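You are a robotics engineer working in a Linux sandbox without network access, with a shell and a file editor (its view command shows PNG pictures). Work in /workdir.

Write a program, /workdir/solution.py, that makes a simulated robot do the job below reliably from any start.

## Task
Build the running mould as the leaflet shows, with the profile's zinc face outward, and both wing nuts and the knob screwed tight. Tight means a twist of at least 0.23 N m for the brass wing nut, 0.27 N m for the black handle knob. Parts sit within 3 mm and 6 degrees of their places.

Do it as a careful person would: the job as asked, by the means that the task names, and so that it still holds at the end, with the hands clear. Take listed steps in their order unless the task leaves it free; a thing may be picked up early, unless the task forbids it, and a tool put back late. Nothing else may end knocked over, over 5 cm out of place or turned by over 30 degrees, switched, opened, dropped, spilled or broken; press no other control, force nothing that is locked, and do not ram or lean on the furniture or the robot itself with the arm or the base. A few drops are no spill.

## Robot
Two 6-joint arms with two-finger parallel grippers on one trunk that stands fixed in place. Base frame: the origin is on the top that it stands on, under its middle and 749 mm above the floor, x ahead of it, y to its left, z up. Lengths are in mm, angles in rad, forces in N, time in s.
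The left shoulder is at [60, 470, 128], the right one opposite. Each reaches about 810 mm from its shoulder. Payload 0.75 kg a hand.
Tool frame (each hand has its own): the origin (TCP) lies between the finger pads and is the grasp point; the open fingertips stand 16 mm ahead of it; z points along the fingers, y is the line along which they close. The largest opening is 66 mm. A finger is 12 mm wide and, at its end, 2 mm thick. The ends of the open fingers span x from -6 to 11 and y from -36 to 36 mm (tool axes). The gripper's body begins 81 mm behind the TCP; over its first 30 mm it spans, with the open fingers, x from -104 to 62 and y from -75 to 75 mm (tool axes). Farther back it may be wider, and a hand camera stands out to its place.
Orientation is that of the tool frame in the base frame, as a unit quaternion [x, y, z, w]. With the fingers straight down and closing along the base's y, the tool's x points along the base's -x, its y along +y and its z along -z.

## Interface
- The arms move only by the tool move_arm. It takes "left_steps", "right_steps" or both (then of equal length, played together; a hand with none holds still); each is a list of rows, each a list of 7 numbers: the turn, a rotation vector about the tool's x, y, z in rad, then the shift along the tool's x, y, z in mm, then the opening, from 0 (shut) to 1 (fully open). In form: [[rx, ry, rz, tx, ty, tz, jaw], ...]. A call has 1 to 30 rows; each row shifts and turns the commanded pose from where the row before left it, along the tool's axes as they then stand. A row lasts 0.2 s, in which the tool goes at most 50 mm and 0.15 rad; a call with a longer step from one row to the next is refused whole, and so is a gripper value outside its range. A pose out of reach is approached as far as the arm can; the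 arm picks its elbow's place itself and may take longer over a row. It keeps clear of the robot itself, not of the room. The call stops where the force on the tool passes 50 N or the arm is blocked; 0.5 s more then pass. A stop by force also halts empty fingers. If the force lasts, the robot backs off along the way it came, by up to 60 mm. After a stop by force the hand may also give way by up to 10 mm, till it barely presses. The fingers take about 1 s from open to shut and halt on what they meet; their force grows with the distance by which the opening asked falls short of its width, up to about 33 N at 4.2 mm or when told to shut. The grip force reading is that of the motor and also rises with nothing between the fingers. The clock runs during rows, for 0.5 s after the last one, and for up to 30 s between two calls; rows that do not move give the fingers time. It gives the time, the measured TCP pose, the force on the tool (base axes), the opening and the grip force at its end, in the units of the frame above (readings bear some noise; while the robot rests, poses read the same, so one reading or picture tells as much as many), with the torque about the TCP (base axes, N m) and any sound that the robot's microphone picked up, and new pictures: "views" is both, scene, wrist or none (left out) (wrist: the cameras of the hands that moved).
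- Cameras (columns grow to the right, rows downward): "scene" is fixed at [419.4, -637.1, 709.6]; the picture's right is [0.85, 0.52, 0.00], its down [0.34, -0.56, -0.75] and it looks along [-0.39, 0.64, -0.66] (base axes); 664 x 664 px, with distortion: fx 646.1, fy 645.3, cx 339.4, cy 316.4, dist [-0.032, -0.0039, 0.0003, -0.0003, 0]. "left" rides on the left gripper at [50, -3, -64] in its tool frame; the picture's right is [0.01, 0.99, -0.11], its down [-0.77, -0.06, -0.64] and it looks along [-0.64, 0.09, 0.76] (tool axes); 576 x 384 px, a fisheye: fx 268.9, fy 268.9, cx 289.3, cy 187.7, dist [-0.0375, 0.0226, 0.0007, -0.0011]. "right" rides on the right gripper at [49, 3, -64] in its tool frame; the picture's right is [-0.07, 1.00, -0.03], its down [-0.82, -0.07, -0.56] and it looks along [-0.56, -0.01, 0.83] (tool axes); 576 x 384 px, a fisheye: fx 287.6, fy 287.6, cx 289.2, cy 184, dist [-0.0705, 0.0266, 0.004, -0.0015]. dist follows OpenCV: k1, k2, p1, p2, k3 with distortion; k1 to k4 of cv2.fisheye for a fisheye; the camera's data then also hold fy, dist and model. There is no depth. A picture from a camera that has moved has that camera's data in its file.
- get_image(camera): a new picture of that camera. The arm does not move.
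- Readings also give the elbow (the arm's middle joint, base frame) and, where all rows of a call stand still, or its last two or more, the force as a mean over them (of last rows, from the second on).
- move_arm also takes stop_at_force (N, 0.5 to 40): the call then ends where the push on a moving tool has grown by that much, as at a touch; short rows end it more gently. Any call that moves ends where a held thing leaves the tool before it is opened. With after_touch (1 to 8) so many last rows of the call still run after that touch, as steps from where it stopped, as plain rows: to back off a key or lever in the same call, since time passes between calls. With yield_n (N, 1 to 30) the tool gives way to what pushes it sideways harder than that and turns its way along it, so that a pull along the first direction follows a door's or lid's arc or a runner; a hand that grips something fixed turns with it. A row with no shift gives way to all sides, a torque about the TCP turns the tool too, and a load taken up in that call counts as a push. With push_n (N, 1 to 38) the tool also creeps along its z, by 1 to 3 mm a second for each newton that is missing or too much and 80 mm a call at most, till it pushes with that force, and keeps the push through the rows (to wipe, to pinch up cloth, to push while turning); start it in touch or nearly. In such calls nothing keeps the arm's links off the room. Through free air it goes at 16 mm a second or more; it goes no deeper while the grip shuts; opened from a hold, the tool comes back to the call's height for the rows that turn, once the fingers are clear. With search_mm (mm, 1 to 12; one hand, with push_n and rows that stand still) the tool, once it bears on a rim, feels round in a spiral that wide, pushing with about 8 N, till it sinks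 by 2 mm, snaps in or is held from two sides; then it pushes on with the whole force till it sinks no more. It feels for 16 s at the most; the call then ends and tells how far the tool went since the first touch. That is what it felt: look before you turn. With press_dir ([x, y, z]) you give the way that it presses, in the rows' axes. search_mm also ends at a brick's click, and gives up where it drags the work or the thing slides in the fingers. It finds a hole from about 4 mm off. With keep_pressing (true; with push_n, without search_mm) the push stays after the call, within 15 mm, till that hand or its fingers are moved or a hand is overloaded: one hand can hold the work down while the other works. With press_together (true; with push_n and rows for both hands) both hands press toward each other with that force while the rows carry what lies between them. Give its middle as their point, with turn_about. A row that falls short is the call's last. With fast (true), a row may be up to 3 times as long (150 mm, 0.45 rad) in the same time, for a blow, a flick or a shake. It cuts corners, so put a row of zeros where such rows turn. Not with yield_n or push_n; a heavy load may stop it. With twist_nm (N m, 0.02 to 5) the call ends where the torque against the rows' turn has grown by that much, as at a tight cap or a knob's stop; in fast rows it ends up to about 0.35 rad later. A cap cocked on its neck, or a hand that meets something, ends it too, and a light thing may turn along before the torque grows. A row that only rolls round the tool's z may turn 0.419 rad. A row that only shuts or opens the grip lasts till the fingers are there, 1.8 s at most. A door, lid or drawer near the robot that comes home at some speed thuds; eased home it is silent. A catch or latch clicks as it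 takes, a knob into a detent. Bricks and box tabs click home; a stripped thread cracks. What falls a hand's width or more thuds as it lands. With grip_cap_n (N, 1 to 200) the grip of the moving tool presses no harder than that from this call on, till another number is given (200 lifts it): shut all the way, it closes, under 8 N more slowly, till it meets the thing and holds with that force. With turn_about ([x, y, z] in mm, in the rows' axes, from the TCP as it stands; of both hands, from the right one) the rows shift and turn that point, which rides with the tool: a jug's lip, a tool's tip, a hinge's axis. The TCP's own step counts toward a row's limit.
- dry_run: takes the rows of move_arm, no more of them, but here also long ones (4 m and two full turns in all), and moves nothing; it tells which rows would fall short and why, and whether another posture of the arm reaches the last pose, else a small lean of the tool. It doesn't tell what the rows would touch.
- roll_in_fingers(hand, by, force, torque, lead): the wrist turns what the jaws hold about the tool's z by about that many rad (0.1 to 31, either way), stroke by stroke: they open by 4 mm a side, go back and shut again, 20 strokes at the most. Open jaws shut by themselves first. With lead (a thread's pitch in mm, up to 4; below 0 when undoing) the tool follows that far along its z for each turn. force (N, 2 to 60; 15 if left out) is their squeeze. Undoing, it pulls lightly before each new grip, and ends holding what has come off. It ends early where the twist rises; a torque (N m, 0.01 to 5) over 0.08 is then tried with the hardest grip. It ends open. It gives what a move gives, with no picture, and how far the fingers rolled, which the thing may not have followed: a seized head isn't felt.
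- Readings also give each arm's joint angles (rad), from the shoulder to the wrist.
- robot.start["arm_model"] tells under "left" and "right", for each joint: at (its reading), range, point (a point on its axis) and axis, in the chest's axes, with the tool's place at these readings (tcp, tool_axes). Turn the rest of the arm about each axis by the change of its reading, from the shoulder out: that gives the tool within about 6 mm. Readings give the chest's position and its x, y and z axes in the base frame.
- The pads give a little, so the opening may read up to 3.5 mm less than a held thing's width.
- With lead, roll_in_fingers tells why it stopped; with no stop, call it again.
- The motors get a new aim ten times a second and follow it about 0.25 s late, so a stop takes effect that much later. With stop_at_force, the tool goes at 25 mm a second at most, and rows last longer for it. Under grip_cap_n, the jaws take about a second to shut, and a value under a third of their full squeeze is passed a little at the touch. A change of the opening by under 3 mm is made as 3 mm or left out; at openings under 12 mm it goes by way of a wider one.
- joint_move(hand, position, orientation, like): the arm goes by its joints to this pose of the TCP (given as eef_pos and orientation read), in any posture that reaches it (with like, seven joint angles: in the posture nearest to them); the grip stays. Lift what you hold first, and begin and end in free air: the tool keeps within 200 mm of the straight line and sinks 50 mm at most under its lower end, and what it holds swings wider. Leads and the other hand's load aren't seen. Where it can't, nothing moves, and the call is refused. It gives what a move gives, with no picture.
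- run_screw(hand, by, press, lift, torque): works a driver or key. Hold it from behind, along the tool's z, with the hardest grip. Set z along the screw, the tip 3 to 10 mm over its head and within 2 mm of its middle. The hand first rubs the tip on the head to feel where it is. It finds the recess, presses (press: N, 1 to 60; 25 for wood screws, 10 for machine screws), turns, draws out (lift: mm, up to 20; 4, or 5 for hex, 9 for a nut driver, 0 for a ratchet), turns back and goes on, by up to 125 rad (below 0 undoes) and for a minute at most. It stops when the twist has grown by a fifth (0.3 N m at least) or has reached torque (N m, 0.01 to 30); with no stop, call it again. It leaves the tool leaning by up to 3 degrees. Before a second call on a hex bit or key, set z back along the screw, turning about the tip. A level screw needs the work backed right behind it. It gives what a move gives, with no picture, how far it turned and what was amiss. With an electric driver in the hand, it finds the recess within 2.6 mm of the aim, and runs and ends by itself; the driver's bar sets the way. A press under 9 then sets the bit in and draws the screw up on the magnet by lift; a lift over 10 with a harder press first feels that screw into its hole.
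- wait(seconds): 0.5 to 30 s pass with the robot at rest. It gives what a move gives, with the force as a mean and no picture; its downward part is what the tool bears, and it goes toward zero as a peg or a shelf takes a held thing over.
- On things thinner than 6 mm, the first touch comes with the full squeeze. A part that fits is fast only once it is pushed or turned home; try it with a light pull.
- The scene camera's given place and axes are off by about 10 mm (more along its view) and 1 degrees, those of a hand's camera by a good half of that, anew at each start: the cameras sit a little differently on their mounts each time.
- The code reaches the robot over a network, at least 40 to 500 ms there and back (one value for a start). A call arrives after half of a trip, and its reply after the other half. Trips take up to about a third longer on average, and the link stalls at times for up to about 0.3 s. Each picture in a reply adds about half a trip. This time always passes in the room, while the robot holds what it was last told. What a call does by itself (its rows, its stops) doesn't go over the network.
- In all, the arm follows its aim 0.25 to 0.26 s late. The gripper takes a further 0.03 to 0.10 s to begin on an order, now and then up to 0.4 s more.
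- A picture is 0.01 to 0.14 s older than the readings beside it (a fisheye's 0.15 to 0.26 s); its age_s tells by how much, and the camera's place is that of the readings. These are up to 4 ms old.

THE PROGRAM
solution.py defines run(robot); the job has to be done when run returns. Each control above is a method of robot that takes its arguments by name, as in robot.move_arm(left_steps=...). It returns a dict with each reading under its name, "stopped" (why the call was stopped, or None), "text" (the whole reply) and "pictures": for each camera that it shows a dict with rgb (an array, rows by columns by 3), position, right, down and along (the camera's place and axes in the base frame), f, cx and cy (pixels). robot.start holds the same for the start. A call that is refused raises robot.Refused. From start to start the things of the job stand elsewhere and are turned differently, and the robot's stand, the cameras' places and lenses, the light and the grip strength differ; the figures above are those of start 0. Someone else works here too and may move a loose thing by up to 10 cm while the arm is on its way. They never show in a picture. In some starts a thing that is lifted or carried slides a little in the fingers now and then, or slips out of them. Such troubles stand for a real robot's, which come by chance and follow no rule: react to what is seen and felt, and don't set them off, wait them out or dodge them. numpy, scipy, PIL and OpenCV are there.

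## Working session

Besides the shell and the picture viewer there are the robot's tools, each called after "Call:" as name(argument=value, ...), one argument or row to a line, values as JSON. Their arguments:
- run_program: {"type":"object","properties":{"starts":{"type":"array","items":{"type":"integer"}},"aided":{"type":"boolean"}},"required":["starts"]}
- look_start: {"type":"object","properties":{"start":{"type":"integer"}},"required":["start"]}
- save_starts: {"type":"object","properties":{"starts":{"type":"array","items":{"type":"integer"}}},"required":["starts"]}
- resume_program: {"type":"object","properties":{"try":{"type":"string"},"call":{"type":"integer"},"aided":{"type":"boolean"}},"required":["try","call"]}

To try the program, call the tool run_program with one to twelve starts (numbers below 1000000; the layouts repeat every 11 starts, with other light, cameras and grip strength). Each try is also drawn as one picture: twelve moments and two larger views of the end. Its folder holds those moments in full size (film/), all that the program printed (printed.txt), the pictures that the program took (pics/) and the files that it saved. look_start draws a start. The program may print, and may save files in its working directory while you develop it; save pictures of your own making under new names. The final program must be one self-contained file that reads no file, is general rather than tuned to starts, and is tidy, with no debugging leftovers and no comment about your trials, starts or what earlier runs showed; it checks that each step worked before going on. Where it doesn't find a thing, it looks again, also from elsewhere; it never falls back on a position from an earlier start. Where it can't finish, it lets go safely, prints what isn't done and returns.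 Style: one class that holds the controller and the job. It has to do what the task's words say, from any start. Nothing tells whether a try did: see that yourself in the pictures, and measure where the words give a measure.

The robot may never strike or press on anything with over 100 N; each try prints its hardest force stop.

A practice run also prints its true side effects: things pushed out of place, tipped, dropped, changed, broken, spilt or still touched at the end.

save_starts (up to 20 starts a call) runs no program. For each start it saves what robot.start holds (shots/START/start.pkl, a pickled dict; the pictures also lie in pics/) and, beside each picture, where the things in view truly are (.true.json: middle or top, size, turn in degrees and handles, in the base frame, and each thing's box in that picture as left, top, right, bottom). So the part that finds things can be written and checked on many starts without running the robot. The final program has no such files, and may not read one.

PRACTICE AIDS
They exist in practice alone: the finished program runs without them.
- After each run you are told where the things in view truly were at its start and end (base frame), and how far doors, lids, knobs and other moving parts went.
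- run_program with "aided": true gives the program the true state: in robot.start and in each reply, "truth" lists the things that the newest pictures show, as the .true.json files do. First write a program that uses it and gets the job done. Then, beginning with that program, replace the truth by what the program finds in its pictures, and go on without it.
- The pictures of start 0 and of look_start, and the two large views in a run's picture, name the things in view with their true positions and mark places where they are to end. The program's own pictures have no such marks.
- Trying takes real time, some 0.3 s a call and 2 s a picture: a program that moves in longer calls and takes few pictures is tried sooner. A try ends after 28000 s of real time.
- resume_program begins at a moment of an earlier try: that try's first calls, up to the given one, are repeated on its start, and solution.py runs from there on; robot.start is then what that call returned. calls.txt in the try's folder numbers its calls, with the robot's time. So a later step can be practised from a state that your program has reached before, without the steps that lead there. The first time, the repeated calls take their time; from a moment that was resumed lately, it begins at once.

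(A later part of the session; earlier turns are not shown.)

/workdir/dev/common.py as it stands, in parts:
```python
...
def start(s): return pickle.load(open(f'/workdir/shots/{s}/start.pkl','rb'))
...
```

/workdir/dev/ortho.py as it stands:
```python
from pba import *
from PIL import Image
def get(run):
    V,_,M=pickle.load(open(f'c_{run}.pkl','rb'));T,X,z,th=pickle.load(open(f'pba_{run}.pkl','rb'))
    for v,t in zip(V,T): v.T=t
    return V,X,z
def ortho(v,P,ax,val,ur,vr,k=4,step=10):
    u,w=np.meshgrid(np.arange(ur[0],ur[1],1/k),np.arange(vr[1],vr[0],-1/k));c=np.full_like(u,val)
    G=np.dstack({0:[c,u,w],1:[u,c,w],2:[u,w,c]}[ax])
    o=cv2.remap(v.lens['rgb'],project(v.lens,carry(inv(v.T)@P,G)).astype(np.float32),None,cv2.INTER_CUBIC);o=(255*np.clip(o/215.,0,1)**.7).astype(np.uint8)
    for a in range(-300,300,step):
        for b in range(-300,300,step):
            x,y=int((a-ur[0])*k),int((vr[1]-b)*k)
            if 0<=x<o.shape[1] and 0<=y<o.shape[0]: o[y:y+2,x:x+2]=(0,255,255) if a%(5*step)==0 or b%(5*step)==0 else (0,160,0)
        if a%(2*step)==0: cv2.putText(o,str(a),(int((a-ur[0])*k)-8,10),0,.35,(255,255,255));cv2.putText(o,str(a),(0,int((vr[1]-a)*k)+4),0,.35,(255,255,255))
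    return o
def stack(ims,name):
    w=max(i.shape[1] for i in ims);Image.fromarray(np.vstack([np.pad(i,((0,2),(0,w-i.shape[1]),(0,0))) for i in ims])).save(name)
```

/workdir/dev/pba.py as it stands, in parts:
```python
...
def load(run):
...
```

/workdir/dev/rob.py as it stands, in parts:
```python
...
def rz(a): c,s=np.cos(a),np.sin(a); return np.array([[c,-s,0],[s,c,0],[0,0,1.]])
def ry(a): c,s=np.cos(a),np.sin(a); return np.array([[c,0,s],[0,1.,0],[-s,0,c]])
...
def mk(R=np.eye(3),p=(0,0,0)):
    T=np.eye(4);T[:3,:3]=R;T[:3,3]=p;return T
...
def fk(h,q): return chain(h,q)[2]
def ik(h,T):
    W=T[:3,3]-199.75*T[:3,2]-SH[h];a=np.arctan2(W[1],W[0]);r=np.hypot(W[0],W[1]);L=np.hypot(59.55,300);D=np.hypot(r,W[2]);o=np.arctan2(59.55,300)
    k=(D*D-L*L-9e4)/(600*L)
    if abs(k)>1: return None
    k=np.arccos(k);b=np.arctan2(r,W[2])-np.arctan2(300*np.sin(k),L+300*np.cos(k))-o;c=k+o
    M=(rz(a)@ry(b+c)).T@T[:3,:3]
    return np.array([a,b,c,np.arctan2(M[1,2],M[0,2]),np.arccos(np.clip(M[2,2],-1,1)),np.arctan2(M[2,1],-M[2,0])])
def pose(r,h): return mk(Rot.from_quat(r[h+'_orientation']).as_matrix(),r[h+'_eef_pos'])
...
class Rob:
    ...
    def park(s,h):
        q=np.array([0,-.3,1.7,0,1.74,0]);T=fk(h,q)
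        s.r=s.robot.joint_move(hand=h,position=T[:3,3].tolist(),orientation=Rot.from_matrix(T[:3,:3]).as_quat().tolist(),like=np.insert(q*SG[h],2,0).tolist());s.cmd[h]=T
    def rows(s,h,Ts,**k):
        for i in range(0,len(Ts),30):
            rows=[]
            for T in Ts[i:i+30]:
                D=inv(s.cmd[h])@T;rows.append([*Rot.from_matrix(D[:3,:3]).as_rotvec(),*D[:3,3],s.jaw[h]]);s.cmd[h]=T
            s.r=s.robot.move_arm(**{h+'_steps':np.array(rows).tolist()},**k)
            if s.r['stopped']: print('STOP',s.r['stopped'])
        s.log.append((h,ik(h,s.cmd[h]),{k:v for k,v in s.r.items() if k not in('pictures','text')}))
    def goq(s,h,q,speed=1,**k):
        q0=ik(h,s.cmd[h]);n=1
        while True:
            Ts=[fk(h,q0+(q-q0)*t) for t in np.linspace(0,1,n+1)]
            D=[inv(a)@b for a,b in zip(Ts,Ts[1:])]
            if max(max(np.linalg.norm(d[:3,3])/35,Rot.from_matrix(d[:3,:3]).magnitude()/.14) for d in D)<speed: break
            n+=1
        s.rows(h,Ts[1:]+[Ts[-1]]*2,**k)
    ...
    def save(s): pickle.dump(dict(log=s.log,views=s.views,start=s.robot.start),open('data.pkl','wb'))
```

View /workdir/start0/pics/000_scene.png

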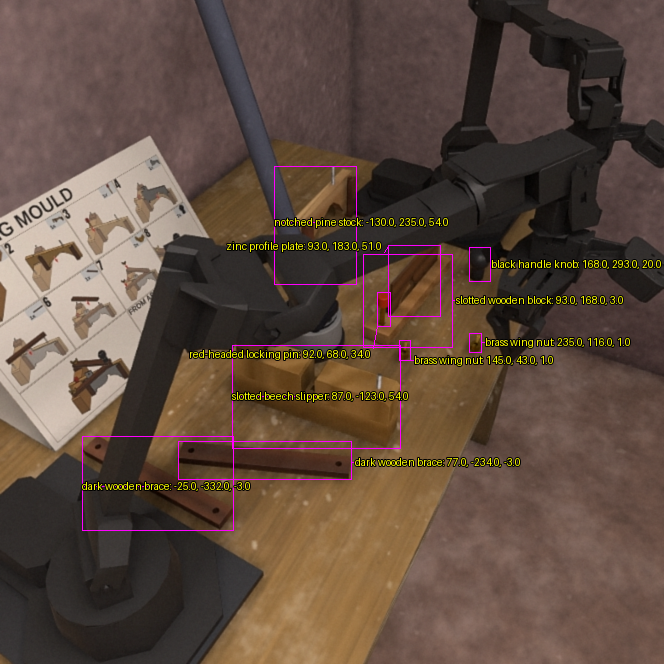

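```bash
cd /workdir && cat dev/dims.py dev/dims2.py; ls runs/004_start10 runs/004_start10/pics | head -30; python3 -c "
import pickle
s=pickle.load(open('shots/0/start.pkl','rb'))
print(s.keys())
import json,glob
print(glob.glob('shots/0/*')+glob.glob('shots/0/pics/*'))
print(open(glob.glob('shots/0/pics/*scene.true.json')[0]).read()[:3000])
"
```

```text
import sys,pickle,time,re
from PIL import Image
exec(''.join(open(f'/workdir/src/{n}.py').read() for n in ['00_head','01_geom','02_shapes','03_edges']))
np.set_printoptions(precision=2, suppress=True, linewidth=200)
from ortho import get,ortho,stack
from common import tile
TR={'004_start10':dict(slipper=(190,134,-88),stock=(210,-280,-71),plate=(299,-130,96),pin=(287,-21,0),brace=(75,245,11),brace2=(234,351,15),nut=(106,-183,-116),nut2=(67,-98,-103),knob=(113,-295,0),block=(298,-115,96)),
'004_start2':dict(slipper=(142,180,-88),stock=(241,-266,-127),plate=(138,-150,86),pin=(146,-40,0),brace=(167,275,-5),brace2=(198,329,-11),nut=(53,-82,-100),nut2=(-18,-173,-55),knob=(9,-292,0),block=(139,-135,86))}
def setup(run):
    V,X,z=get(run);V=V[1:]
    for v in V: v.mask=open_field(v.lens,X[v.hand],66);prepare(v)
    B={n:at(x,y,z+4*(n in('plate','pin')),np.radians(a))@(at(-92.5,7) if n=='stock' else at()) for n,(x,y,a) in TR[run].items()}
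    return V,X,z,B
sh=lambda n:SHAPES[n.rstrip('2')]
def rows(V,B,n,s,reach,maxd=330):
    out=[]
    for v in V:
        c=carry(B[n],(sh(n).low+sh(n).high)/2)
        if norm(v.T[:3,3]-c)>maxd: continue
        e=outline(v,sh(n),B[n],s,[(sh(m),B[m],s,.3) for m in B if m!=n])
        if len(e.index)<10: continue
        e.r,e.w=nearest_edges(v,e.pixels,e.across,reach);e.J=pixel_rates(v,e);e.v=v;out.append(e)
    return out
def fit1(V,B,n,s,reaches=(7,5,4,3,2,2,2)):
    for reach in reaches:
        E=rows(V,B,n,s,reach);P=np.vstack([e.points for e in E])-B[n][:3,3];J=np.vstack([e.J for e in E]);r=np.concatenate([e.r for e in E]);w=np.concatenate([e.w*e.length for e in E])/(1+(r/reach*3)**2)
        J=np.c_[J,np.cross(P,J)];fr=[0,1,2,5] if n not in('plate','pin') else [0,1,2,3,4,5]
        x=np.zeros(6);x[fr]=np.linalg.solve((J[:,fr].T*w)@J[:,fr]+np.diag([0,0,0,1e3,1e3,1e3])[np.ix_(fr,fr)],(J[:,fr].T*w)@r);B[n]=nudge(B[n],x)
    return E,r,w
def draw(v,B,s,k=2):
    im=cv2.resize((255*(v.lens['rgb']/255)**.7*(.6+.4*v.mask[...,None])).astype(np.uint8),None,fx=k,fy=k,interpolation=cv2.INTER_CUBIC)
    for n in B:
        e=outline(v,sh(n),B[n],s,[(sh(m),B[m],s,.3) for m in B if m!=n])
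        for p in ((e.pixels+.5)*k-.5).round().astype(int): im[p[1],p[0]]=(0,255,255)
    return im
if __name__=='__main__':
  for run,s in [('004_start2',1.005),('004_start10',1.)]:
    V,X,z,B=setup(run)
    for n in B:
        t=time.time();E,r,w=fit1(V,B,n,s);print(n,len(E),B[n][:3,3]-[0,0,z],'%.2f'%np.degrees(yaw_of(B[n])),'res %.2f w %.2f'%(np.median(np.abs(r)),w.mean()),'%.1fs'%(time.time()-t))
    pickle.dump(B,open(f'B_{run}.pkl','wb'))
  tile([draw(V[i-1],B,s)[:600] for i in (34,75)],1,'a.png')
from dims import *
def joint(V,B,s,lens=False,its=(5,3,2,2,2)):
    names=list(B);T0=[v.T.copy() for v in V];ix={id(v):i for i,v in enumerate(V)};N=6*len(V)+6*len(B)+9;tot=np.zeros(8)
    for reach in its:
        H=np.zeros((N,N));g=np.zeros(N);R=[]
        for b,n in enumerate(names):
            for e in rows(V,B,n,s,reach,450):
                v=e.v;i=ix[id(v)];d=e.pixels-[v.lens['cx'],v.lens['cy']];da=(d*e.across).sum(1);o=N-9+4*(v.hand=='right')
                J=np.c_[-e.J,-np.cross(e.points-v.T[:3,3],e.J),e.J,np.cross(e.points-B[n][:3,3],e.J),e.across,da,da*(d*d).sum(1)/v.lens['f']**2,(e.J*(e.points-B[n][:3,3])).sum(1)]
                w=e.w*e.length/(1+(e.r/reach*3)**2);k=np.r_[6*i:6*i+6,6*len(V)+6*b:6*len(V)+6*b+6,o:o+4,N-1];H[np.ix_(k,k)]+=(J.T*w)@J;g[k]+=(J.T*w)@e.r;R.append(e.r[e.w>.7])
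        W=1/np.array([.3]*3+[.001]*3)**2*3
        for i,v in enumerate(V): k=np.r_[6*i:6*i+6];H[k,k]+=W;g[k]-=W*differ(v.T,T0[i])
        for b,n in enumerate(names): k=6*len(V)+6*b+np.r_[3:6];H[k,k]+=[1e3]*3 if n in('plate','pin') else [1e12,1e12,1e3]
        k=np.r_[N-9:N-1];H[k,k]+=1 if lens else 1e14
        x=np.linalg.solve(H,g);s*=1+x[-1];tot+=x[-9:-1]
        for i,v in enumerate(V):
            v.T=nudge(v.T,x[6*i:6*i+6]);l=x[N-9+4*(v.hand=='right'):][:4];L=v.lens;L['cx']+=l[0];L['cy']+=l[1];L['f']*=1+l[2];L['fy']*=1+l[2];L['dist']=L['dist']+[l[3],0,0,0]
        for b,n in enumerate(names): B[n]=nudge(B[n],x[6*len(V)+6*b:][:6])
    d=np.array([differ(v.T,t) for v,t in zip(V,T0)])
    print('s %.4f res %.3f'%(s,np.median(np.abs(np.concatenate(R)))),'lens',tot*[1,1,100,100,1,1,100,100],'dev',d[:,:3].std(0),np.degrees(d[:,3:].std(0)));return s
if __name__=='__main__':
  A={}
  for run,s in [('004_start2',1.005),('004_start10',1.)]:
    V,X,z,B=setup(run);B=pickle.load(open(f'B_{run}.pkl','rb'))
    s=joint(V,B,s,True);print({n:round(float(B[n][2,3]-z),2) for n in B})
    pickle.dump((B,s,[v.T for v in V]),open(f'J_{run}.pkl','wb'))
    for n in B:
        for e in rows(V,B,n,s,3,260): A.setdefault(n.rstrip('2'),[]).append(np.c_[e.index,e.J@B[n][:3,:3],e.r,e.w*e.length])
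  for n,a in A.items():
    a=np.vstack(a);S=SHAPES[n];i=a[:,0].astype(int);G={}
    for k in range(len(S.points)):
        p,t,(n1,n2)=S.points[k],S.tangents[k],S.normals[k]
        key=(tuple((p-t*(p@t)).round(1)+0),tuple(np.abs(t).round(2)),tuple((n1+n2).round(1)+0));G.setdefault(key,[]).append(k)
    out=[];C={}
    for key,ks in G.items():
        if S.rounded[ks[0]] or len(ks)<2:
            for k in ks:
                p=S.points[k];c=min([(0,0),(0,88),(0,-88),(165,0),(93.5,0),(-93.5,0)],key=lambda c:norm(p[:2]-c));r=norm(p[:2]-c)
                if r<20 and n not in('plate','knob'): C.setdefault((c,'side' if S.rounded[k] else round(p[2]),round(r)),[]).append(k)
            continue
        m=np.isin(i,ks);J,r,w0=a[m,1:4],a[m,4],a[m,5];x=np.zeros(3)
        for it in range(8): w=w0/(1+((r-J@x)/.8)**2);x=np.linalg.solve((J.T*w)@J+np.eye(3),(J.T*w)@r)
        if norm(x)>.4 and w.sum()>8: out.append(f"{S.points[ks].mean(0).round().astype(int).tolist()}{'xyz'[np.argmax(key[1])]}:{(x.round(1)+0).tolist()}".replace(' ',''))
    for (c,zz,rr),ks in C.items():
        m=np.isin(i,ks);J,r,w0=a[m,1:4],a[m,4],a[m,5];J=np.c_[J,(J[:,:2]*unit(S.points[i[m],:2]-c)).sum(1)];x=np.zeros(4)
        for it in range(8): w=w0/(1+((r-J@x)/.8)**2);x=np.linalg.solve((J.T*w)@J+np.eye(4),(J.T*w)@r)
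        if len(ks)>10: out.append(f"RING{c},z{zz},r{rr}:{(x.round(2)+0).tolist()}".replace(' ',''))
    print(n,' '.join(out))
runs/004_start10:
calls.txt
data.pkl
film
film.png
pics
printed.txt
solution.py

runs/004_start10/pics:
000_left.json
000_left.png
000_right.json
000_right.png
000_scene.json
000_scene.png
003_scene.json
003_scene.png
005_left.json
005_left.png
012_left.json
012_left.png
018_left.json
018_left.png
024_left.json
024_left.png
030_left.json
030_left.png
036_left.json
036_left.png
dict_keys(['stopped', 'text', 't', 'left_eef_pos', 'left_orientation', 'left_ft_force', 'left_ft_torque', 'left_finger_gap', 'left_grip_force', 'left_joint angles', 'left_elbow', 'right_eef_pos', 'right_orientation', 'right_ft_force', 'right_ft_torque', 'right_finger_gap', 'right_grip_force', 'right_joint angles', 'right_elbow', 'chest position', 'chest axes', 'pictures', 'arm_model'])
['shots/0/start.pkl', 'shots/0/pics', 'shots/0/pics/000_scene.png', 'shots/0/pics/000_left.json', 'shots/0/pics/000_left.png', 'shots/0/pics/000_scene.json', 'shots/0/pics/000_scene.true.json', 'shots/0/pics/000_right.true.json', 'shots/0/pics/000_right.png', 'shots/0/pics/000_left.true.json', 'shots/0/pics/000_right.json']
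{"time_s": 0.0, "things": [{"name": "slotted beech slipper", "centre": [87.0, -123.0, 54.0], "size": [42.0, 232.0, 126.0], "yaw": 97.0, "tilt": 0, "foot_top_z": [-9.0, 117.0], "box": [232, 345, 400, 448]}, {"name": "notched pine stock", "centre": [-130.0, 235.0, 54.0], "size": [282.0, 34.0, 127.0], "yaw": 95.0, "tilt": 0, "foot_top_z": [-9.0, 118.0], "box": [274, 166, 356, 284]}, {"name": "zinc profile plate", "centre": [93.0, 183.0, 51.0], "size": [180.0, 5.0, 112.0], "yaw": -91.0, "tilt": 0, "foot_top_z": [-5.0, 106.0], "box": [388, 245, 440, 316]}, {"name": "red-headed locking pin", "centre": [92.0, 68.0, 34.0], "size": [19.0, 19.0, 78.0], "yaw": 139.0, "tilt": 0, "foot_top_z": [-5.0, 73.0], "box": [377, 292, 390, 326]}, {"name": "dark wooden brace", "centre": [77.0, -234.0, -3.0], "size": [226.0, 27.0, 13.0], "yaw": -155.0, "tilt": 0, "foot_top_z": [-9.0, 3.0], "box": [178, 441, 351, 479]}, {"name": "dark wooden brace", "centre": [-25.0, -332.0, -3.0], "size": [226.0, 27.0, 13.0], "yaw": -178.0, "tilt": 0, "foot_top_z": [-9.0, 3.0], "box": [82, 436, 233, 530]}, {"name": "brass wing nut", "centre": [145.0, 43.0, 1.0], "size": [34.0, 17.0, 20.0], "yaw": 103.0, "tilt": 0, "foot_top_z": [-9.0, 11.0], "box": [399, 340, 410, 360]}, {"name": "brass wing nut", "centre": [235.0, 116.0, 1.0], "size": [34.0, 17.0, 20.0], "yaw": 95.0, "tilt": 0, "foot_top_z": [-9.0, 11.0], "box": [469, 333, 481, 352]}, {"name": "black handle knob", "centre": [168.0, 293.0, 20.0], "size": [40.0, 40.0, 58.0], "yaw": 81.0, "tilt": 0, "foot_top_z": [-9.0, 49.0], "box": [469, 247, 490, 281]}, {"name": "slotted wooden block", "centre": [93.0, 168.0, 3.0], "size": [242.0, 46.0, 25.0], "yaw": 89.0, "tilt": 0, "foot_top_z": [-9.0, 16.0], "box": [363, 254, 452, 347]}]}
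```

```bash
cd /workdir && cat > dev/lay.py <<'E'
import json,glob,numpy as np,cv2
from PIL import Image
def things(s):
    T={}
    for f in glob.glob(f'/workdir/shots/{s}/pics/*.true.json'):
        for t in json.load(open(f))['things']: T[(t['name'],tuple(t['centre']))]=t
    return list(T.values())
if __name__=='__main__':
    W=np.full((3*400,4*440,3),255,np.uint8)
    for s in range(11):
        o=np.array([220+440*(s%4),250+400*(s//4)]);px=lambda p:(o+.4*np.array(p)[...,::-1]*-1).astype(np.int32)
        for k,col in((s,(0,0,0)),(s+11,(255,0,0))):
            for t in things(k):
                a=np.radians(t['yaw']);R=np.array([[np.cos(a),-np.sin(a)],[np.sin(a),np.cos(a)]]);c=np.array([[1,1],[1,-1],[-1,-1],[-1,1]])*t['size'][:2]/2@R.T+t['centre'][:2]
                cv2.polylines(W,[px(c)],True,col)
                if 'slipper' in t['name']: cv2.line(W,px(t['centre'][:2]),px(t['centre'][:2]+R@[226,0]),(0,160,0))
                if 'stock' in t['name']: cv2.circle(W,px(t['centre'][:2]+R@[-92,7]),3,(0,160,0))
                if 'leaf' in t['name']: print(k,t['centre'],t['size'],t['yaw'])
        cv2.circle(W,px([0,0]),20,(0,0,255))
        for y in(470,-470): cv2.circle(W,px([60,y]),5,(0,0,255));cv2.ellipse(W,px([60,y]),(218,218),0,-40+180*(y<0),40+180*(y<0),(180,180,255))
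        cv2.putText(W,str(s),o+[-200,-220],0,.8,(0,0,0))
    Image.fromarray(W).save('/workdir/dev/a.png')
E
python3 dev/lay.py
```

```text
2 [482.0, -18.0, 125.0] [403.0, 185.0, 255.0] -98.0
13 [482.0, -18.0, 125.0] [403.0, 185.0, 255.0] -98.0
4 [453.0, 197.0, 128.0] [414.0, 190.0, 262.0] -98.0
15 [453.0, 197.0, 128.0] [414.0, 190.0, 262.0] -98.0
10 [445.0, 41.0, 129.0] [409.0, 188.0, 259.0] -78.0
```

View /workdir/dev/a.png

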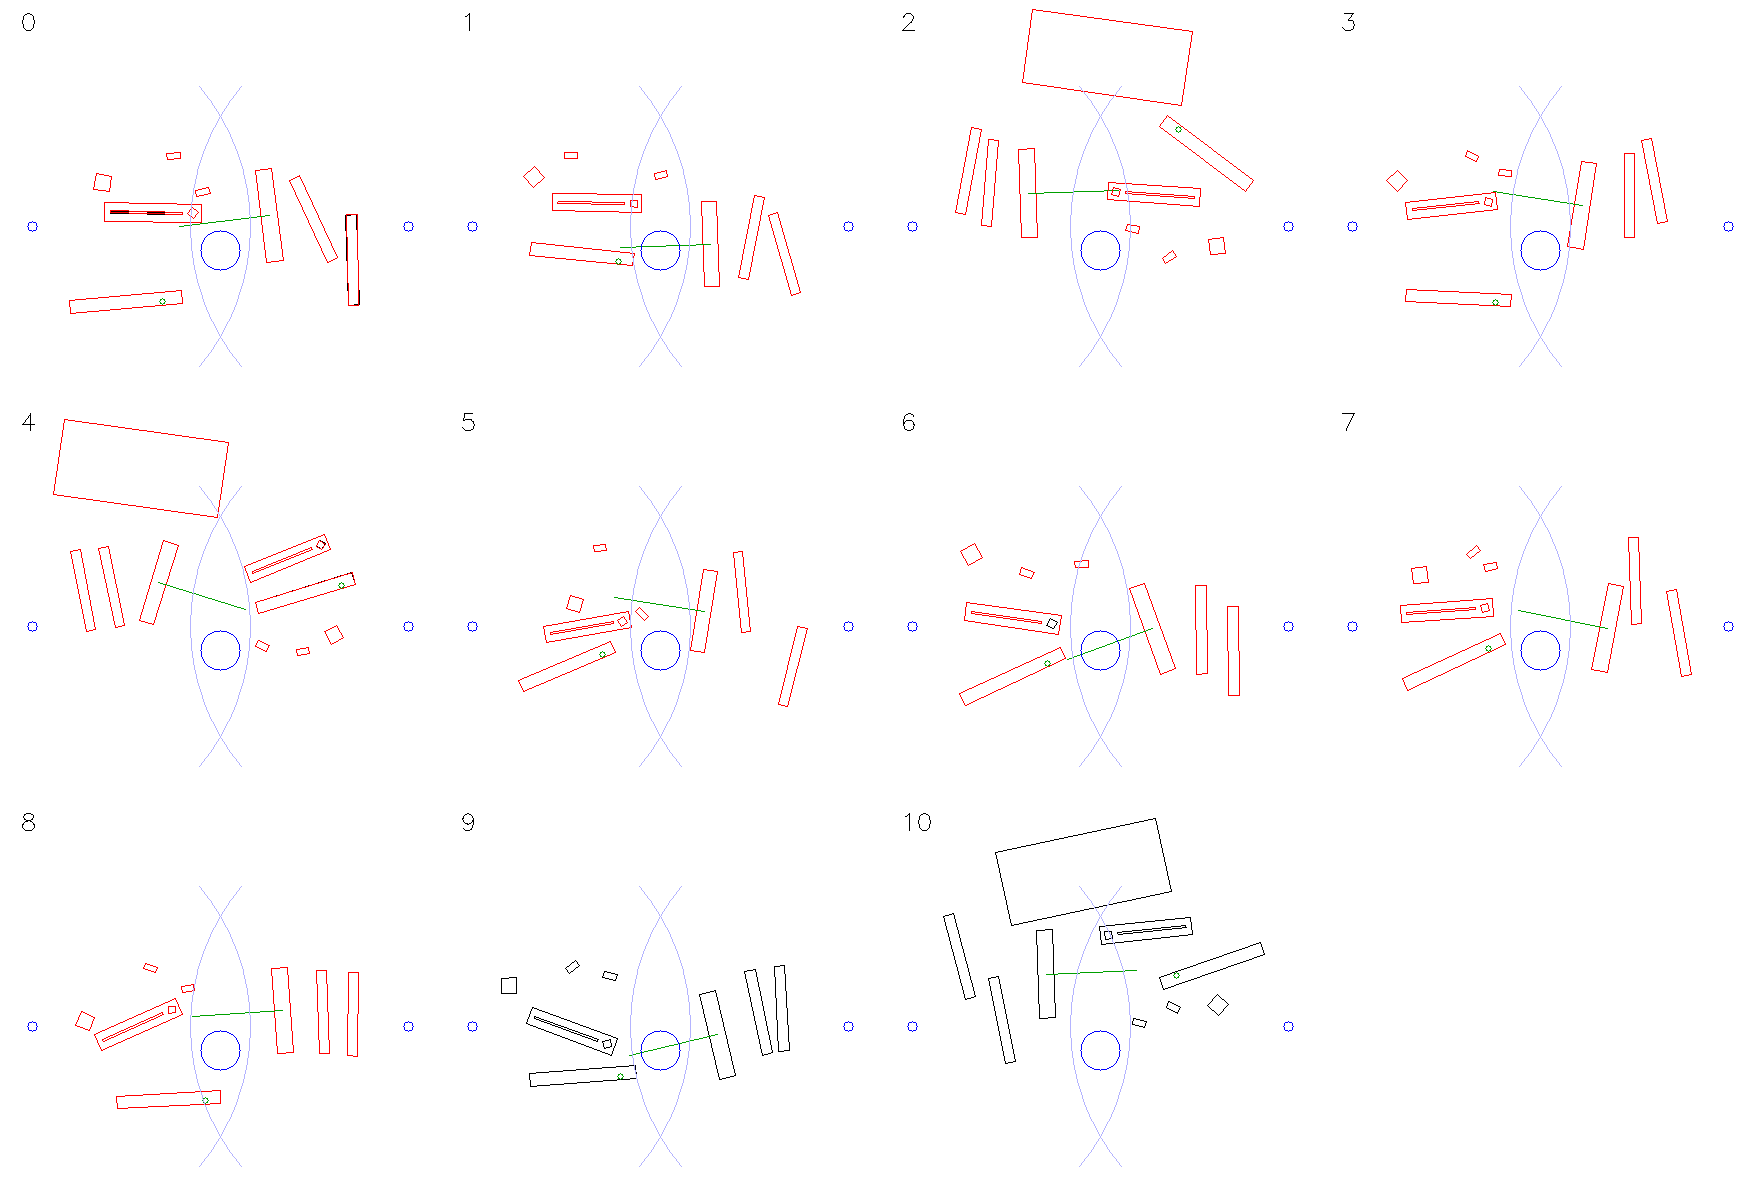

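```bash
cd /workdir && cat > solution.py <<'E'
import sys
sys.path.insert(0,'/workdir/dev')
from rob import *
def diff(A,B): return np.r_[A[:3,3]-B[:3,3],1e3*Rot.from_matrix(A[:3,:3]@B[:3,:3].T).as_rotvec()]
def run(robot):
    s=Rob(robot);s.park('right');s.park('left');rng=np.random.default_rng(1)
    for h,p,yaw,n in [('right',(200,-30,150),.3,3),('right',(120,40,150),1.5,3),('right',(250,-150,170),2.2,3),('right',(200,-30,150),.3,6),('right',(120,40,150),1.5,6),('right',(250,-150,170),2.2,6)]:
        G=mk(rz(yaw)@ry(np.pi),p);q=ik(h,G);up=lambda d:ik(h,mk(np.eye(3),(0,0,d))@G);lead=np.zeros(6);A=np.kron(np.eye(2),rz(q[0]).T)
        s.goq(h,up(30));print(h,p,n,'dq',1e3*(q-up(20)))
        for it in range(5):
            b=up(20)-[.015,0,0,.02,0,.02]
            s.rows(h,[fk(h,b+lead)]*2+[fk(h,b+(q-b)*t+lead) for t in np.linspace(0,1,n+1)[1:]]+[fk(h,q+lead)]*2)
            e=q-ik(h,pose(s.r,h));print('  ',it,A@diff(pose(s.r,h),G),' q',-1e3*e)
            if it<4: lead+=e
        print('   lead',1e3*lead)
        for d in (4,8,16,40):
            s.rows(h,[fk(h,up(-d*t)+lead) for t in (.67,.83,1,1,1)]);print('   down',d,A@diff(pose(s.r,h),fk(h,up(-d))),s.r[h+'_mean force'])
    h='right';G=mk(rz(1.)@ry(np.pi),(200,-30,60));up=lambda d:mk(np.eye(3),(0,0,d))@G;s.jaw[h]=0
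    s.goq(h,ik(h,up(100)))
    def probe(tag):
        s.r=robot.move_arm(right_steps=[[0,0,0,0,0,-20,0]]*3+[[0,0,0,0,0,10,0]]*3+[[0]*7]*2);print(tag,'probe (net 30 up)',diff(pose(s.r,h),G))
    def sync():
        s.r=robot.joint_move(hand=h,position=G[:3,3].tolist(),orientation=Rot.from_matrix(G[:3,:3]).as_quat().tolist(),like=s.r['right_joint angles']);s.cmd[h]=G;print('sync',s.r['t'],diff(pose(s.r,h),G))
    s.goq(h,ik(h,G));print(s.r['text']);probe('ref');sync()
    for k in (dict(stop_at_force=6),dict(stop_at_force=12)):
        s.r=robot.move_arm(right_steps=[[0,0,0,0,0,3,0]]*20,**k);print(k,s.r['stopped'],diff(pose(s.r,h),G),s.r[h+'_ft_force']);print(s.r['text'][:400])
        s.r=robot.wait(seconds=1);print('  wait',diff(pose(s.r,h),G),s.r[h+'_ft_force']);probe('stop');sync()
    s.r=robot.move_arm(right_steps=[[0,0,0,0,0,3,0]]*20,stop_at_force=6)
    s.r=robot.move_arm(right_steps=[[0]*7]*10,push_n=10);print('push',diff(pose(s.r,h),G),s.r[h+'_ft_force']);print(s.r['text'][:400])
    s.r=robot.move_arm(right_steps=[[0]*7]*10,push_n=10,search_mm=4);print('search',diff(pose(s.r,h),G),s.r[h+'_ft_force']);print(s.r['text'][:600]);probe('push');sync()
    s.goq(h,ik(h,up(120)))
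    s.r=robot.roll_in_fingers(hand=h,by=6,force=15,torque=.3,lead=1);print(s.r['text'][:900],s.r.keys(),diff(pose(s.r,h),up(120)))
E
```

```text
(no output)
```

Call:
run_program(
  starts=[7],
  aided=true,
)

```text
start 7: the program ran to its end; ended at 185 s after 81 calls; force stops 0; side effects: none; picture: runs/006_start7/film.png
truly, at the start (base frame, mm): slotted beech slipper middle [55.0, -169.0, 55.0], turned 79.0 degrees; notched pine stock middle [-29.0, 215.0, 55.0], turned 115.0 degrees; zinc profile plate middle [97.0, 247.0, 52.0], turned -86.0 degrees; red-headed locking pin middle [105.0, 137.0, 36.0], turned 16.0 degrees; dark wooden brace middle [173.0, -238.0, 1.0], turned -178.0 degrees; dark wooden brace middle [42.0, -347.0, 1.0], turned -170.0 degrees; brass wing nut middle [208.0, 123.0, 4.0], turned 100.0 degrees; brass wing nut middle [244.0, 166.0, 4.0], turned 130.0 degrees; black handle knob middle [187.0, 300.0, 22.0], turned 95.0 degrees; slotted wooden block middle [98.0, 232.0, 7.0], turned 94.0 degrees
truly, at the end (base frame, mm): slotted beech slipper middle [55.0, -169.0, 55.0], turned 79.0 degrees; notched pine stock middle [-29.0, 215.0, 55.0], turned 115.0 degrees; zinc profile plate middle [97.0, 247.0, 52.0], turned -86.0 degrees; red-headed locking pin middle [105.0, 137.0, 36.0], turned 16.0 degrees; dark wooden brace middle [173.0, -238.0, 1.0], turned -178.0 degrees; dark wooden brace middle [42.0, -347.0, 1.0], turned -170.0 degrees; brass wing nut middle [208.0, 123.0, 4.0], turned 100.0 degrees; brass wing nut middle [244.0, 166.0, 4.0], turned 130.0 degrees; black handle knob middle [187.0, 300.0, 22.0], turned 95.0 degrees; slotted wooden block middle [98.0, 232.0, 7.0], turned 94.0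 degrees; leaflet middle [-193.0, -16.0, 124.0], turned 92.0 degrees
tation: [-0.001, 1.0, 0.002, -0.007]
left_ft_force: [1.8, 0.0, 2.9]
left_mean force: [2.29, -0.53, 2.19]
left_ft_torque: [0.08, 0.1, 0.1]
left_finger_gap: 66.0
left_grip_force: 0.0
left_joint angles: [0.007, -0.284, 0.0, 1.702, -0.003, 1.74, 0.007]
left_elbow: [32.9, 470.0, 433.1]
right_eef_pos: [201.3, -32.1, 10.3]
right_orientation: [-0.479,
search [  0.3   -4.1  -49.5  -12.76 -18.37 -27.97] [5.1, -1.7, 8.1]
t: 178.5
left_eef_pos: [326.7, 468.8, 278.8]
left_orientation: [-0.001, 1.0, 0.002, -0.008]
left_ft_force: [1.4, -0.7, 3.0]
left_mean force: [2.26, -0.52, 2.2]
left_ft_torque: [0.08, 0.1, 0.06]
left_finger_gap: 66.0
left_grip_force: 0.1
left_joint angles: [0.007, -0.284, 0.0, 1.702, -0.003, 1.74, 0.007]
left_elbow: [32.9, 470.0, 433.1]
right_eef_pos: [200.3, -34.1, 10.5]
right_orientation: [-0.467, 0.884, -0.01, 0.005]
right_ft_force: [5.1, -1.7, 8.1]
right_mean force: [2.89, -3.14, 10.66]
right_ft_torque: [-0.2, -0.18, -0.05]
right_finger_gap: 0.0
right_grip_force: 23.8
right_joint angles: [1
push probe (net 30 up) [-15.1    2.3  -21.     1.92  -3.51  -8.33]
sync 181.5 [ -3.3   -6.1  -13.8  -34.33   8.6    1.57]
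t: 185.4
left_eef_pos: [326.7, 468.8, 278.8]
left_orientation: [-0.001, 1.0, 0.002, -0.008]
left_ft_force: [2.3, -1.0, 2.5]
left_mean force: [2.38, -0.63, 2.16]
left_ft_torque: [0.02, 0.13, 0.09]
left_finger_gap: 66.0
left_grip_force: 0.1
left_joint angles: [0.007, -0.284, 0.0, 1.702, -0.003, 1.74, 0.007]
left_elbow: [32.9, 470.0, 433.1]
right_eef_pos: [197.6, -32.4, 160.8]
right_orientation: [-0.48, 0.877, -0.017, -0.016]
right_ft_force: [-0.5, -0.5, -5.0]
right_mean force: [-0.67, -0.12, -4.86]
right_ft_torque: [0.06, -0.12, -0.08]
right_finger_gap: 0.0
right_grip_force: 23.7
right_joint angles: [1.267, 0.391, 0.0, 1.255, -0.002, 1.543, 0.264]
right_elbow: [111.1, -309.1, 383.0]
chest position: [-0.0, -0.1, 128.0]
chest axes: [[1.0, 0.0, 0.0], [0.0, 1.0, 0.0], [0.0, 0.0, 1.0]]
fingers rolled: 0.0
strokes: 0
stopped: the jaws are shut, and hold nothing dict_keys(['stopped', 'text', 't', 'left_eef_pos', 'left_orientation', 'left_ft_force', 'left_mean force', 'left_ft_torque', 'left_finger_gap', 'left_grip_force', 'left_joint angles', 'left_elbow', 'right_eef_pos', 'right_orientation', 'right_ft_force', 'right_mean force', 'right_ft_torque', 'right_finger_gap', 'right_grip_force', 'right_joint angles', 'right_elbow', 'chest position', 'chest axes', 'fingers rolled', 'strokes', 'truth', 'pictures']) [ -2.4   -2.4  -19.2  -45.18  11.78   1.57]
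```

```bash
cd /workdir && grep -v -E '^(left_|right_|chest|t:)' runs/006_start7/printed.txt | cut -c1-170 | head -90
```

```text
right (200, -30, 150) 3 dq [  0.     6.61  56.73  -0.   -63.34   0.  ]
   0 [-0.89 -2.8  -4.1  -2.63  9.86 -6.87]  q [-4.94  5.77  4.85 -2.66 -0.77  2.27]
   1 [ 0.35  0.22 -0.7  -2.65  5.38  3.32]  q [ 1.62  5.44 -6.09 -2.67  6.03 -1.39]
   2 [ 0.28 -0.54 -3.1   2.7   3.56 -0.93]  q [-2.34  4.96  2.72  2.72 -4.11 -1.75]
   3 [-0.02  0.73 -1.5  -1.74  8.06  1.04]  q [ 2.32  6.38 -4.86 -1.74  6.53  1.49]
   4 [-0.06  0.19 -3.7   0.91  2.68  1.04]  q [ 0.02  3.4   7.17  0.92 -7.88 -1.14]
   lead [  3.33 -22.56   3.38   4.36  -7.69  -0.62]
   down 4 [-0.22  0.03 -2.7   1.79  0.88  1.04] [3.92, 10.55, 1.73]
   down 8 [-0.16 -0.16 -2.2   0.88 -1.79  1.04] [3.29, 8.25, 1.5]
   down 16 [-0.03  0.1   0.1   0.86 -6.26 -0.93] [2.74, 6.5, 2.25]
   down 40 [ -0.06   0.51   5.7    3.49 -16.11   1.04] [0.7, 0.79, 3.32]
right (120, 40, 150) 3 dq [  0.    -4.22  73.98  -0.   -69.76  -0.  ]
   0 [ -0.08  -3.63 -10.5   -3.37  23.85  -1.36]  q [-5.72 21.69 -2.11 -3.49  4.25 -4.36]
   1 [-0.46  0.45 -7.3  -1.15 14.1  -1.36]  q [ 1.32 10.82  5.84 -1.13 -2.56  2.67]
   2 [ 0.7   0.08  2.2   4.58 -3.88 -1.36]  q [-1.62 -0.24 -6.91  4.58  3.27 -0.19]
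   3 [-0.93 -0.61 -1.6  -0.23  2.82 -2.72]  q [-1.11 -1.75  8.33 -0.23 -3.76  1.61]
   4 [ 0.78  0.19  0.9  -5.41 -3.28  7.12]  q [ 2.47  0.62 -4.05 -5.41  0.14 -4.71]
   lead [  7.13 -30.52  -5.15   0.27  -1.2    0.27]
   down 4 [ 0.3   0.84  1.4  -4.11 -1.76  7.12] [2.2, 12.47, 1.78]
   down 8 [ 0.01  0.81 -0.1  -4.11 -1.76  7.12] [2.29, 13.89, 1.69]
   down 16 [ 0.82  0.7   2.6  -2.36 -5.87  7.12] [2.5, 13.01, 2.03]
   down 40 [  0.93   0.61   5.9   -3.19 -13.03   5.76] [1.78, 7.74, 2.54]
right (250, -150, 170) 3 dq [  0.     9.78  55.16   0.   -64.94   0.  ]
   0 [-0.6  -2.91 -5.1  -3.16 17.82 -2.69]  q [-6.09 12.72  1.28 -3.3   3.8  -2.79]
   1 [ 0.51 -0.28  0.7   0.13 -2.    3.56]  q [-0.82 -0.04 -2.32  0.14  0.36 -4.4 ]
   2 [-0.1   0.76  0.4   2.    0.13 -5.38]  q [ 0.96 -0.48 -0.75  2.03  1.35  5.97]
   3 [-0.26 -0.15  0.   -0.    0.    0.87]  q [-0.41 -0.83  1.05 -0.   -0.22 -1.29]
   4 [ 0.19 -0.12  0.3   0.13 -2.    3.56]  q [-0.4  -0.86  0.06  0.14 -1.2  -3.99]
   lead [  6.36 -11.38   0.74   1.13  -5.3    2.51]
   down 4 [ 0.56 -0.36  1.6   0.39 -5.99  3.56] [1.72, 1.57, 3.2]
   down 8 [-0.43 -0.26  1.    0.39 -5.99  3.56] [1.61, 1.83, 3.06]
   down 16 [-0.09 -0.05  2.4   0.65 -9.97  1.78] [1.02, 0.4, 3.27]
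   down 40 [ 0.15 -0.26  3.   -1.48 -8.11  1.78] [1.17, 0.64, 3.35]
right (200, -30, 150) 6 dq [  0.     6.61  56.73  -0.   -63.34   0.  ]
   0 [-0.18 -3.73 -4.3  -3.51 11.65 -2.91]  q [-6.53  9.73 -0.63 -3.6   2.53 -3.17]
   1 [ 0.23  0.6  -3.7   0.05  8.94 -0.93]  q [ 1.27  8.93 -1.42  0.07  1.44  2.19]
   2 [ 0.28 -0.23 -2.2   4.52  8.92 -0.93]  q [-2.43  8.41 -5.65  4.53  6.17 -2.04]
   3 [-0.39  1.24  0.3   2.68 -0.91  1.04]  q [ 1.53 -2.2   2.4   2.7  -1.11  0.15]
   4 [ 0.79 -0.17  2.5  -2.7  -3.56  1.04]  q [ 0.8  -0.79 -7.16 -2.72  4.39  0.07]
   lead [  6.18 -24.87   5.3   -3.7   -9.02   2.87]
   down 4 [ 0.66 -0.1   2.9  -2.7  -3.56  1.04] [2.51, 5.69, 2.85]
   down 8 [ 1.33 -0.21  4.4  -4.52 -8.92  1.04] [1.91, 3.79, 2.82]
   down 16 [  0.35  -0.1    5.4   -5.43 -11.59   1.04] [1.67, 3.18, 3.15]
   down 40 [  0.66  -0.1    7.8   -3.66 -15.18   1.04] [0.83, 0.8, 3.12]
right (120, 40, 150) 6 dq [  0.    -4.22  73.98  -0.   -69.76  -0.  ]
   0 [ 0.02 -3.62 -6.9  -7.25 19.26 -2.72]  q [-4.21 17.8  -7.45 -7.31  8.88 -1.55]
   1 [ 1.18  0.24 -5.8   8.83 13.5   1.47]  q [ -2.94  17.82 -11.2    8.78   6.91  -4.33]
   2 [-2.   -0.13 -4.   -1.99  6.93  1.47]  q [ 0.51 -2.83 18.19 -1.99 -8.43 -0.95]
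   3 [ 1.41 -0.84  3.2  -2.13 -8.68 -2.72]  q [-0.81 -1.3  -8.42 -2.13  1.03  1.88]
   4 [-0.33  1.07 -0.5  -0.    0.    1.47]  q [ 2.08 -1.52  4.26 -0.   -2.75  0.62]
   lead [  7.45 -31.49   8.87   2.64  -8.4    4.95]
   down 4 [-0.25  1.28  1.4   0.23 -2.82  1.47] [1.83, 10.23, 1.97]
   down 8 [-0.24  1.18  0.7   0.23 -2.82  1.47] [2.17, 12.35, 2.41]
   down 16 [ 0.06  1.22  1.7   0.23 -2.82  1.47] [1.81, 10.94, 2.52]
   down 40 [ 0.11  1.62  6.7   2.22 -9.75  1.47] [1.17, 5.24, 2.62]
right (250, -150, 170) 6 dq [  0.     9.78  55.16   0.   -64.94   0.  ]
   0 [ 0.33 -2.71 -1.1  -0.78 11.97 -2.69]  q [-6.83  9.47 -8.21 -0.86 10.71 -3.99]
   1 [ 0.6   0.36 -2.5  -2.39  5.86  0.87]  q [ 2.23  7.22 -0.65 -2.42 -0.71  1.8 ]
   2 [-0.39 -0.12  0.1   1.99  0.13 -2.69]  q [-1.39 -1.25  1.24  2.03  0.14  0.93]
   3 [-0.21 -0.24  0.3  -5.86 -2.39  0.87]  q [ 2.51 -2.38  1.99 -5.97 -1.99  2.71]
   4 [ 0.34  0.2   0.8   2.26 -3.86 -0.91]  q [-0.66 -1.85 -0.37  2.29 -1.64 -0.17]
   lead [  3.48 -13.07   5.63   7.21  -8.15  -1.46]
   down 4 [-0.   -0.    2.    2.26 -3.86 -0.91] [1.87, 1.64, 3.47]
   down 8 [ 0.24  0.38  2.6   2.52 -7.85 -0.91] [1.71, 0.4, 3.33]
   down 16 [ 0.23  0.6   3.6   2.52 -7.85 -0.91] [1.76, 0.09, 3.59]
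   down 40 [ 0.1   0.41  2.9   2.52 -7.85 -0.91] [1.19, 0.82, 2.72]
right joints allow a turn about the tool's z of: [2.793, -3.316]
ref probe (net 30 up) [  2.1   -1.    28.   -13.57   3.98  -1.15]
sync 137.0 [  1.7   -1.9   -3.1  -13.57   3.98  -1.15]
{'stop_at_force': 6} stopped in row 18 (right hand): the force on the tool changed by as much as was asked; the commanded pose now lies on the row's line, as far along as
  wait [  1.4   -2.9  -49.7  -18.04   3.82  -1.15] [-1.5, -3.6, 0.4]
stop probe (net 30 up) [  2.3    0.6  -15.4   -0.     0.    -1.15]
sync 145.8 [  0.2   -6.7  -15.6  -36.23  12.1   -1.15]
{'stop_at_force': 12} stopped in row 19 (right hand): the force on the tool changed by as much as was asked; the commanded pose now lies on the row's line, as far along a
  wait [  1.2   -3.1  -49.6  -14.53   5.74  -1.15] [0.3, -3.3, 0.2]
stop probe (net 30 up) [  2.2    0.2  -14.     4.47   0.16  -1.15]
sync 154.8 [  0.1   -6.5  -14.   -28.09   9.72  -1.15]
push [  1.3   -2.1  -49.7  -10.85   3.18  -1.15] [-2.0, -5.7, 11.8]
search [  0.3   -4.1  -49.5  -12.76 -18.37 -27.97] [5.1, -1.7, 8.1]
push probe (net 30 up) [-15.1    2.3  -21.     1.92  -3.51  -8.33]
sync 181.5 [ -3.3   -6.1  -13.8  -34.33   8.6    1.57]
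fingers rolled: 0.0
strokes: 0
stopped: the jaws are shut, and hold nothing dict_keys(['stopped', 'text', 't', 'left_eef_pos', 'left_orientation', 'left_ft_force', 'left_mean force', 'left_ft_torque', 
```

```bash
cd /workdir && grep -E 'stopped' runs/006_start7/printed.txt | cut -c1-400 | head -3; tail -22 runs/006_start7/calls.txt | cut -c1-330; python3 - <<'E'
import pickle
s=pickle.load(open('/workdir/shots/0/start.pkl','rb'))
print([ (j['range']) for j in s['arm_model']['right']['joints']] if 'joints' in s['arm_model']['right'] else s['arm_model']['right'])
E
```

```text
{'stop_at_force': 6} stopped in row 18 (right hand): the force on the tool changed by as much as was asked; the commanded pose now lies on the row's line, as far along as the tool got [  1.4   -2.9  -49.7  -18.04   3.82  -1.15] [-0.6, -3.2, 0.3]
{'stop_at_force': 12} stopped in row 19 (right hand): the force on the tool changed by as much as was asked; the commanded pose now lies on the row's line, as far along as the tool got [  1.2   -3.1  -49.6  -14.53   5.74  -1.15] [-1.1, -2.3, -0.5]
stopped: the jaws are shut, and hold nothing dict_keys(['stopped', 'text', 't', 'left_eef_pos', 'left_orientation', 'left_ft_force', 'left_mean force', 'left_ft_torque', 'left_finger_gap', 'left_grip_force', 'left_joint angles', 'left_elbow', 'right_eef_pos', 'right_orientation', 'right_ft_force', 'right_mean force', 'right_ft_torque', 'right_finger_gap', 'right_grip_force', 'right_joint angles', 
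60 126.3 s move_arm
61 128.0 s move_arm
62 129.6 s move_arm
63 132.3 s move_arm
64 133.9 s move_arm
65 136.1 s move_arm
66 137.0 s joint_move
67 141.2 s move_arm
68 142.8 s wait
69 145.0 s move_arm
70 145.8 s joint_move
71 150.2 s move_arm
72 151.8 s wait
73 154.0 s move_arm
74 154.8 s joint_move
75 159.0 s move_arm
76 161.6 s move_arm
77 178.5 s move_arm
78 180.7 s move_arm
79 181.5 s joint_move
80 183.3 s move_arm
81 185.4 s roll_in_fingers
{'at': [0.93166, 0.42185, 0.0, 0.95051, 0.00314, 1.79071, 0.92049], 'range': [[-3.05433, 3.05433], [-1.81514, 1.22173], [0.0, 0.0], [0.03491, 3.10669], [-3.05433, 3.05433], [-1.8326, 2.19911], [-3.05433, 3.05433]], 'point': [[60.0, -470.0, -48.0], [60.0, -470.0, 0.0], [60.0, -470.0, 0.0], [165.7, -327.8, 249.4], [282.6, -170.4, 288.8], [341.1, -91.8, 308.5], [339.5, -93.4, 203.8]], 'axis': [[0.0, 0.0, 1.0], [-0.8026, 0.5965, 0.0], [0.0, 0.0, 0.0], [-0.8026, 0.5965, 0.0], [0.5848, 0.7868, 0.1971], [-0.803, 0.596, 0.0031], [-0.0153, -0.0154, -0.9998]], 'slides': [False, False, False, False, False, False, False], 'tcp': [338.1, -94.8, 108.8], 'tool_axes': [[-0.9998, -0.011, 0.0147], [-0.0112, 0.9998, -0.0152], [-0.0145, -0.0154, -0.9998]]}
```

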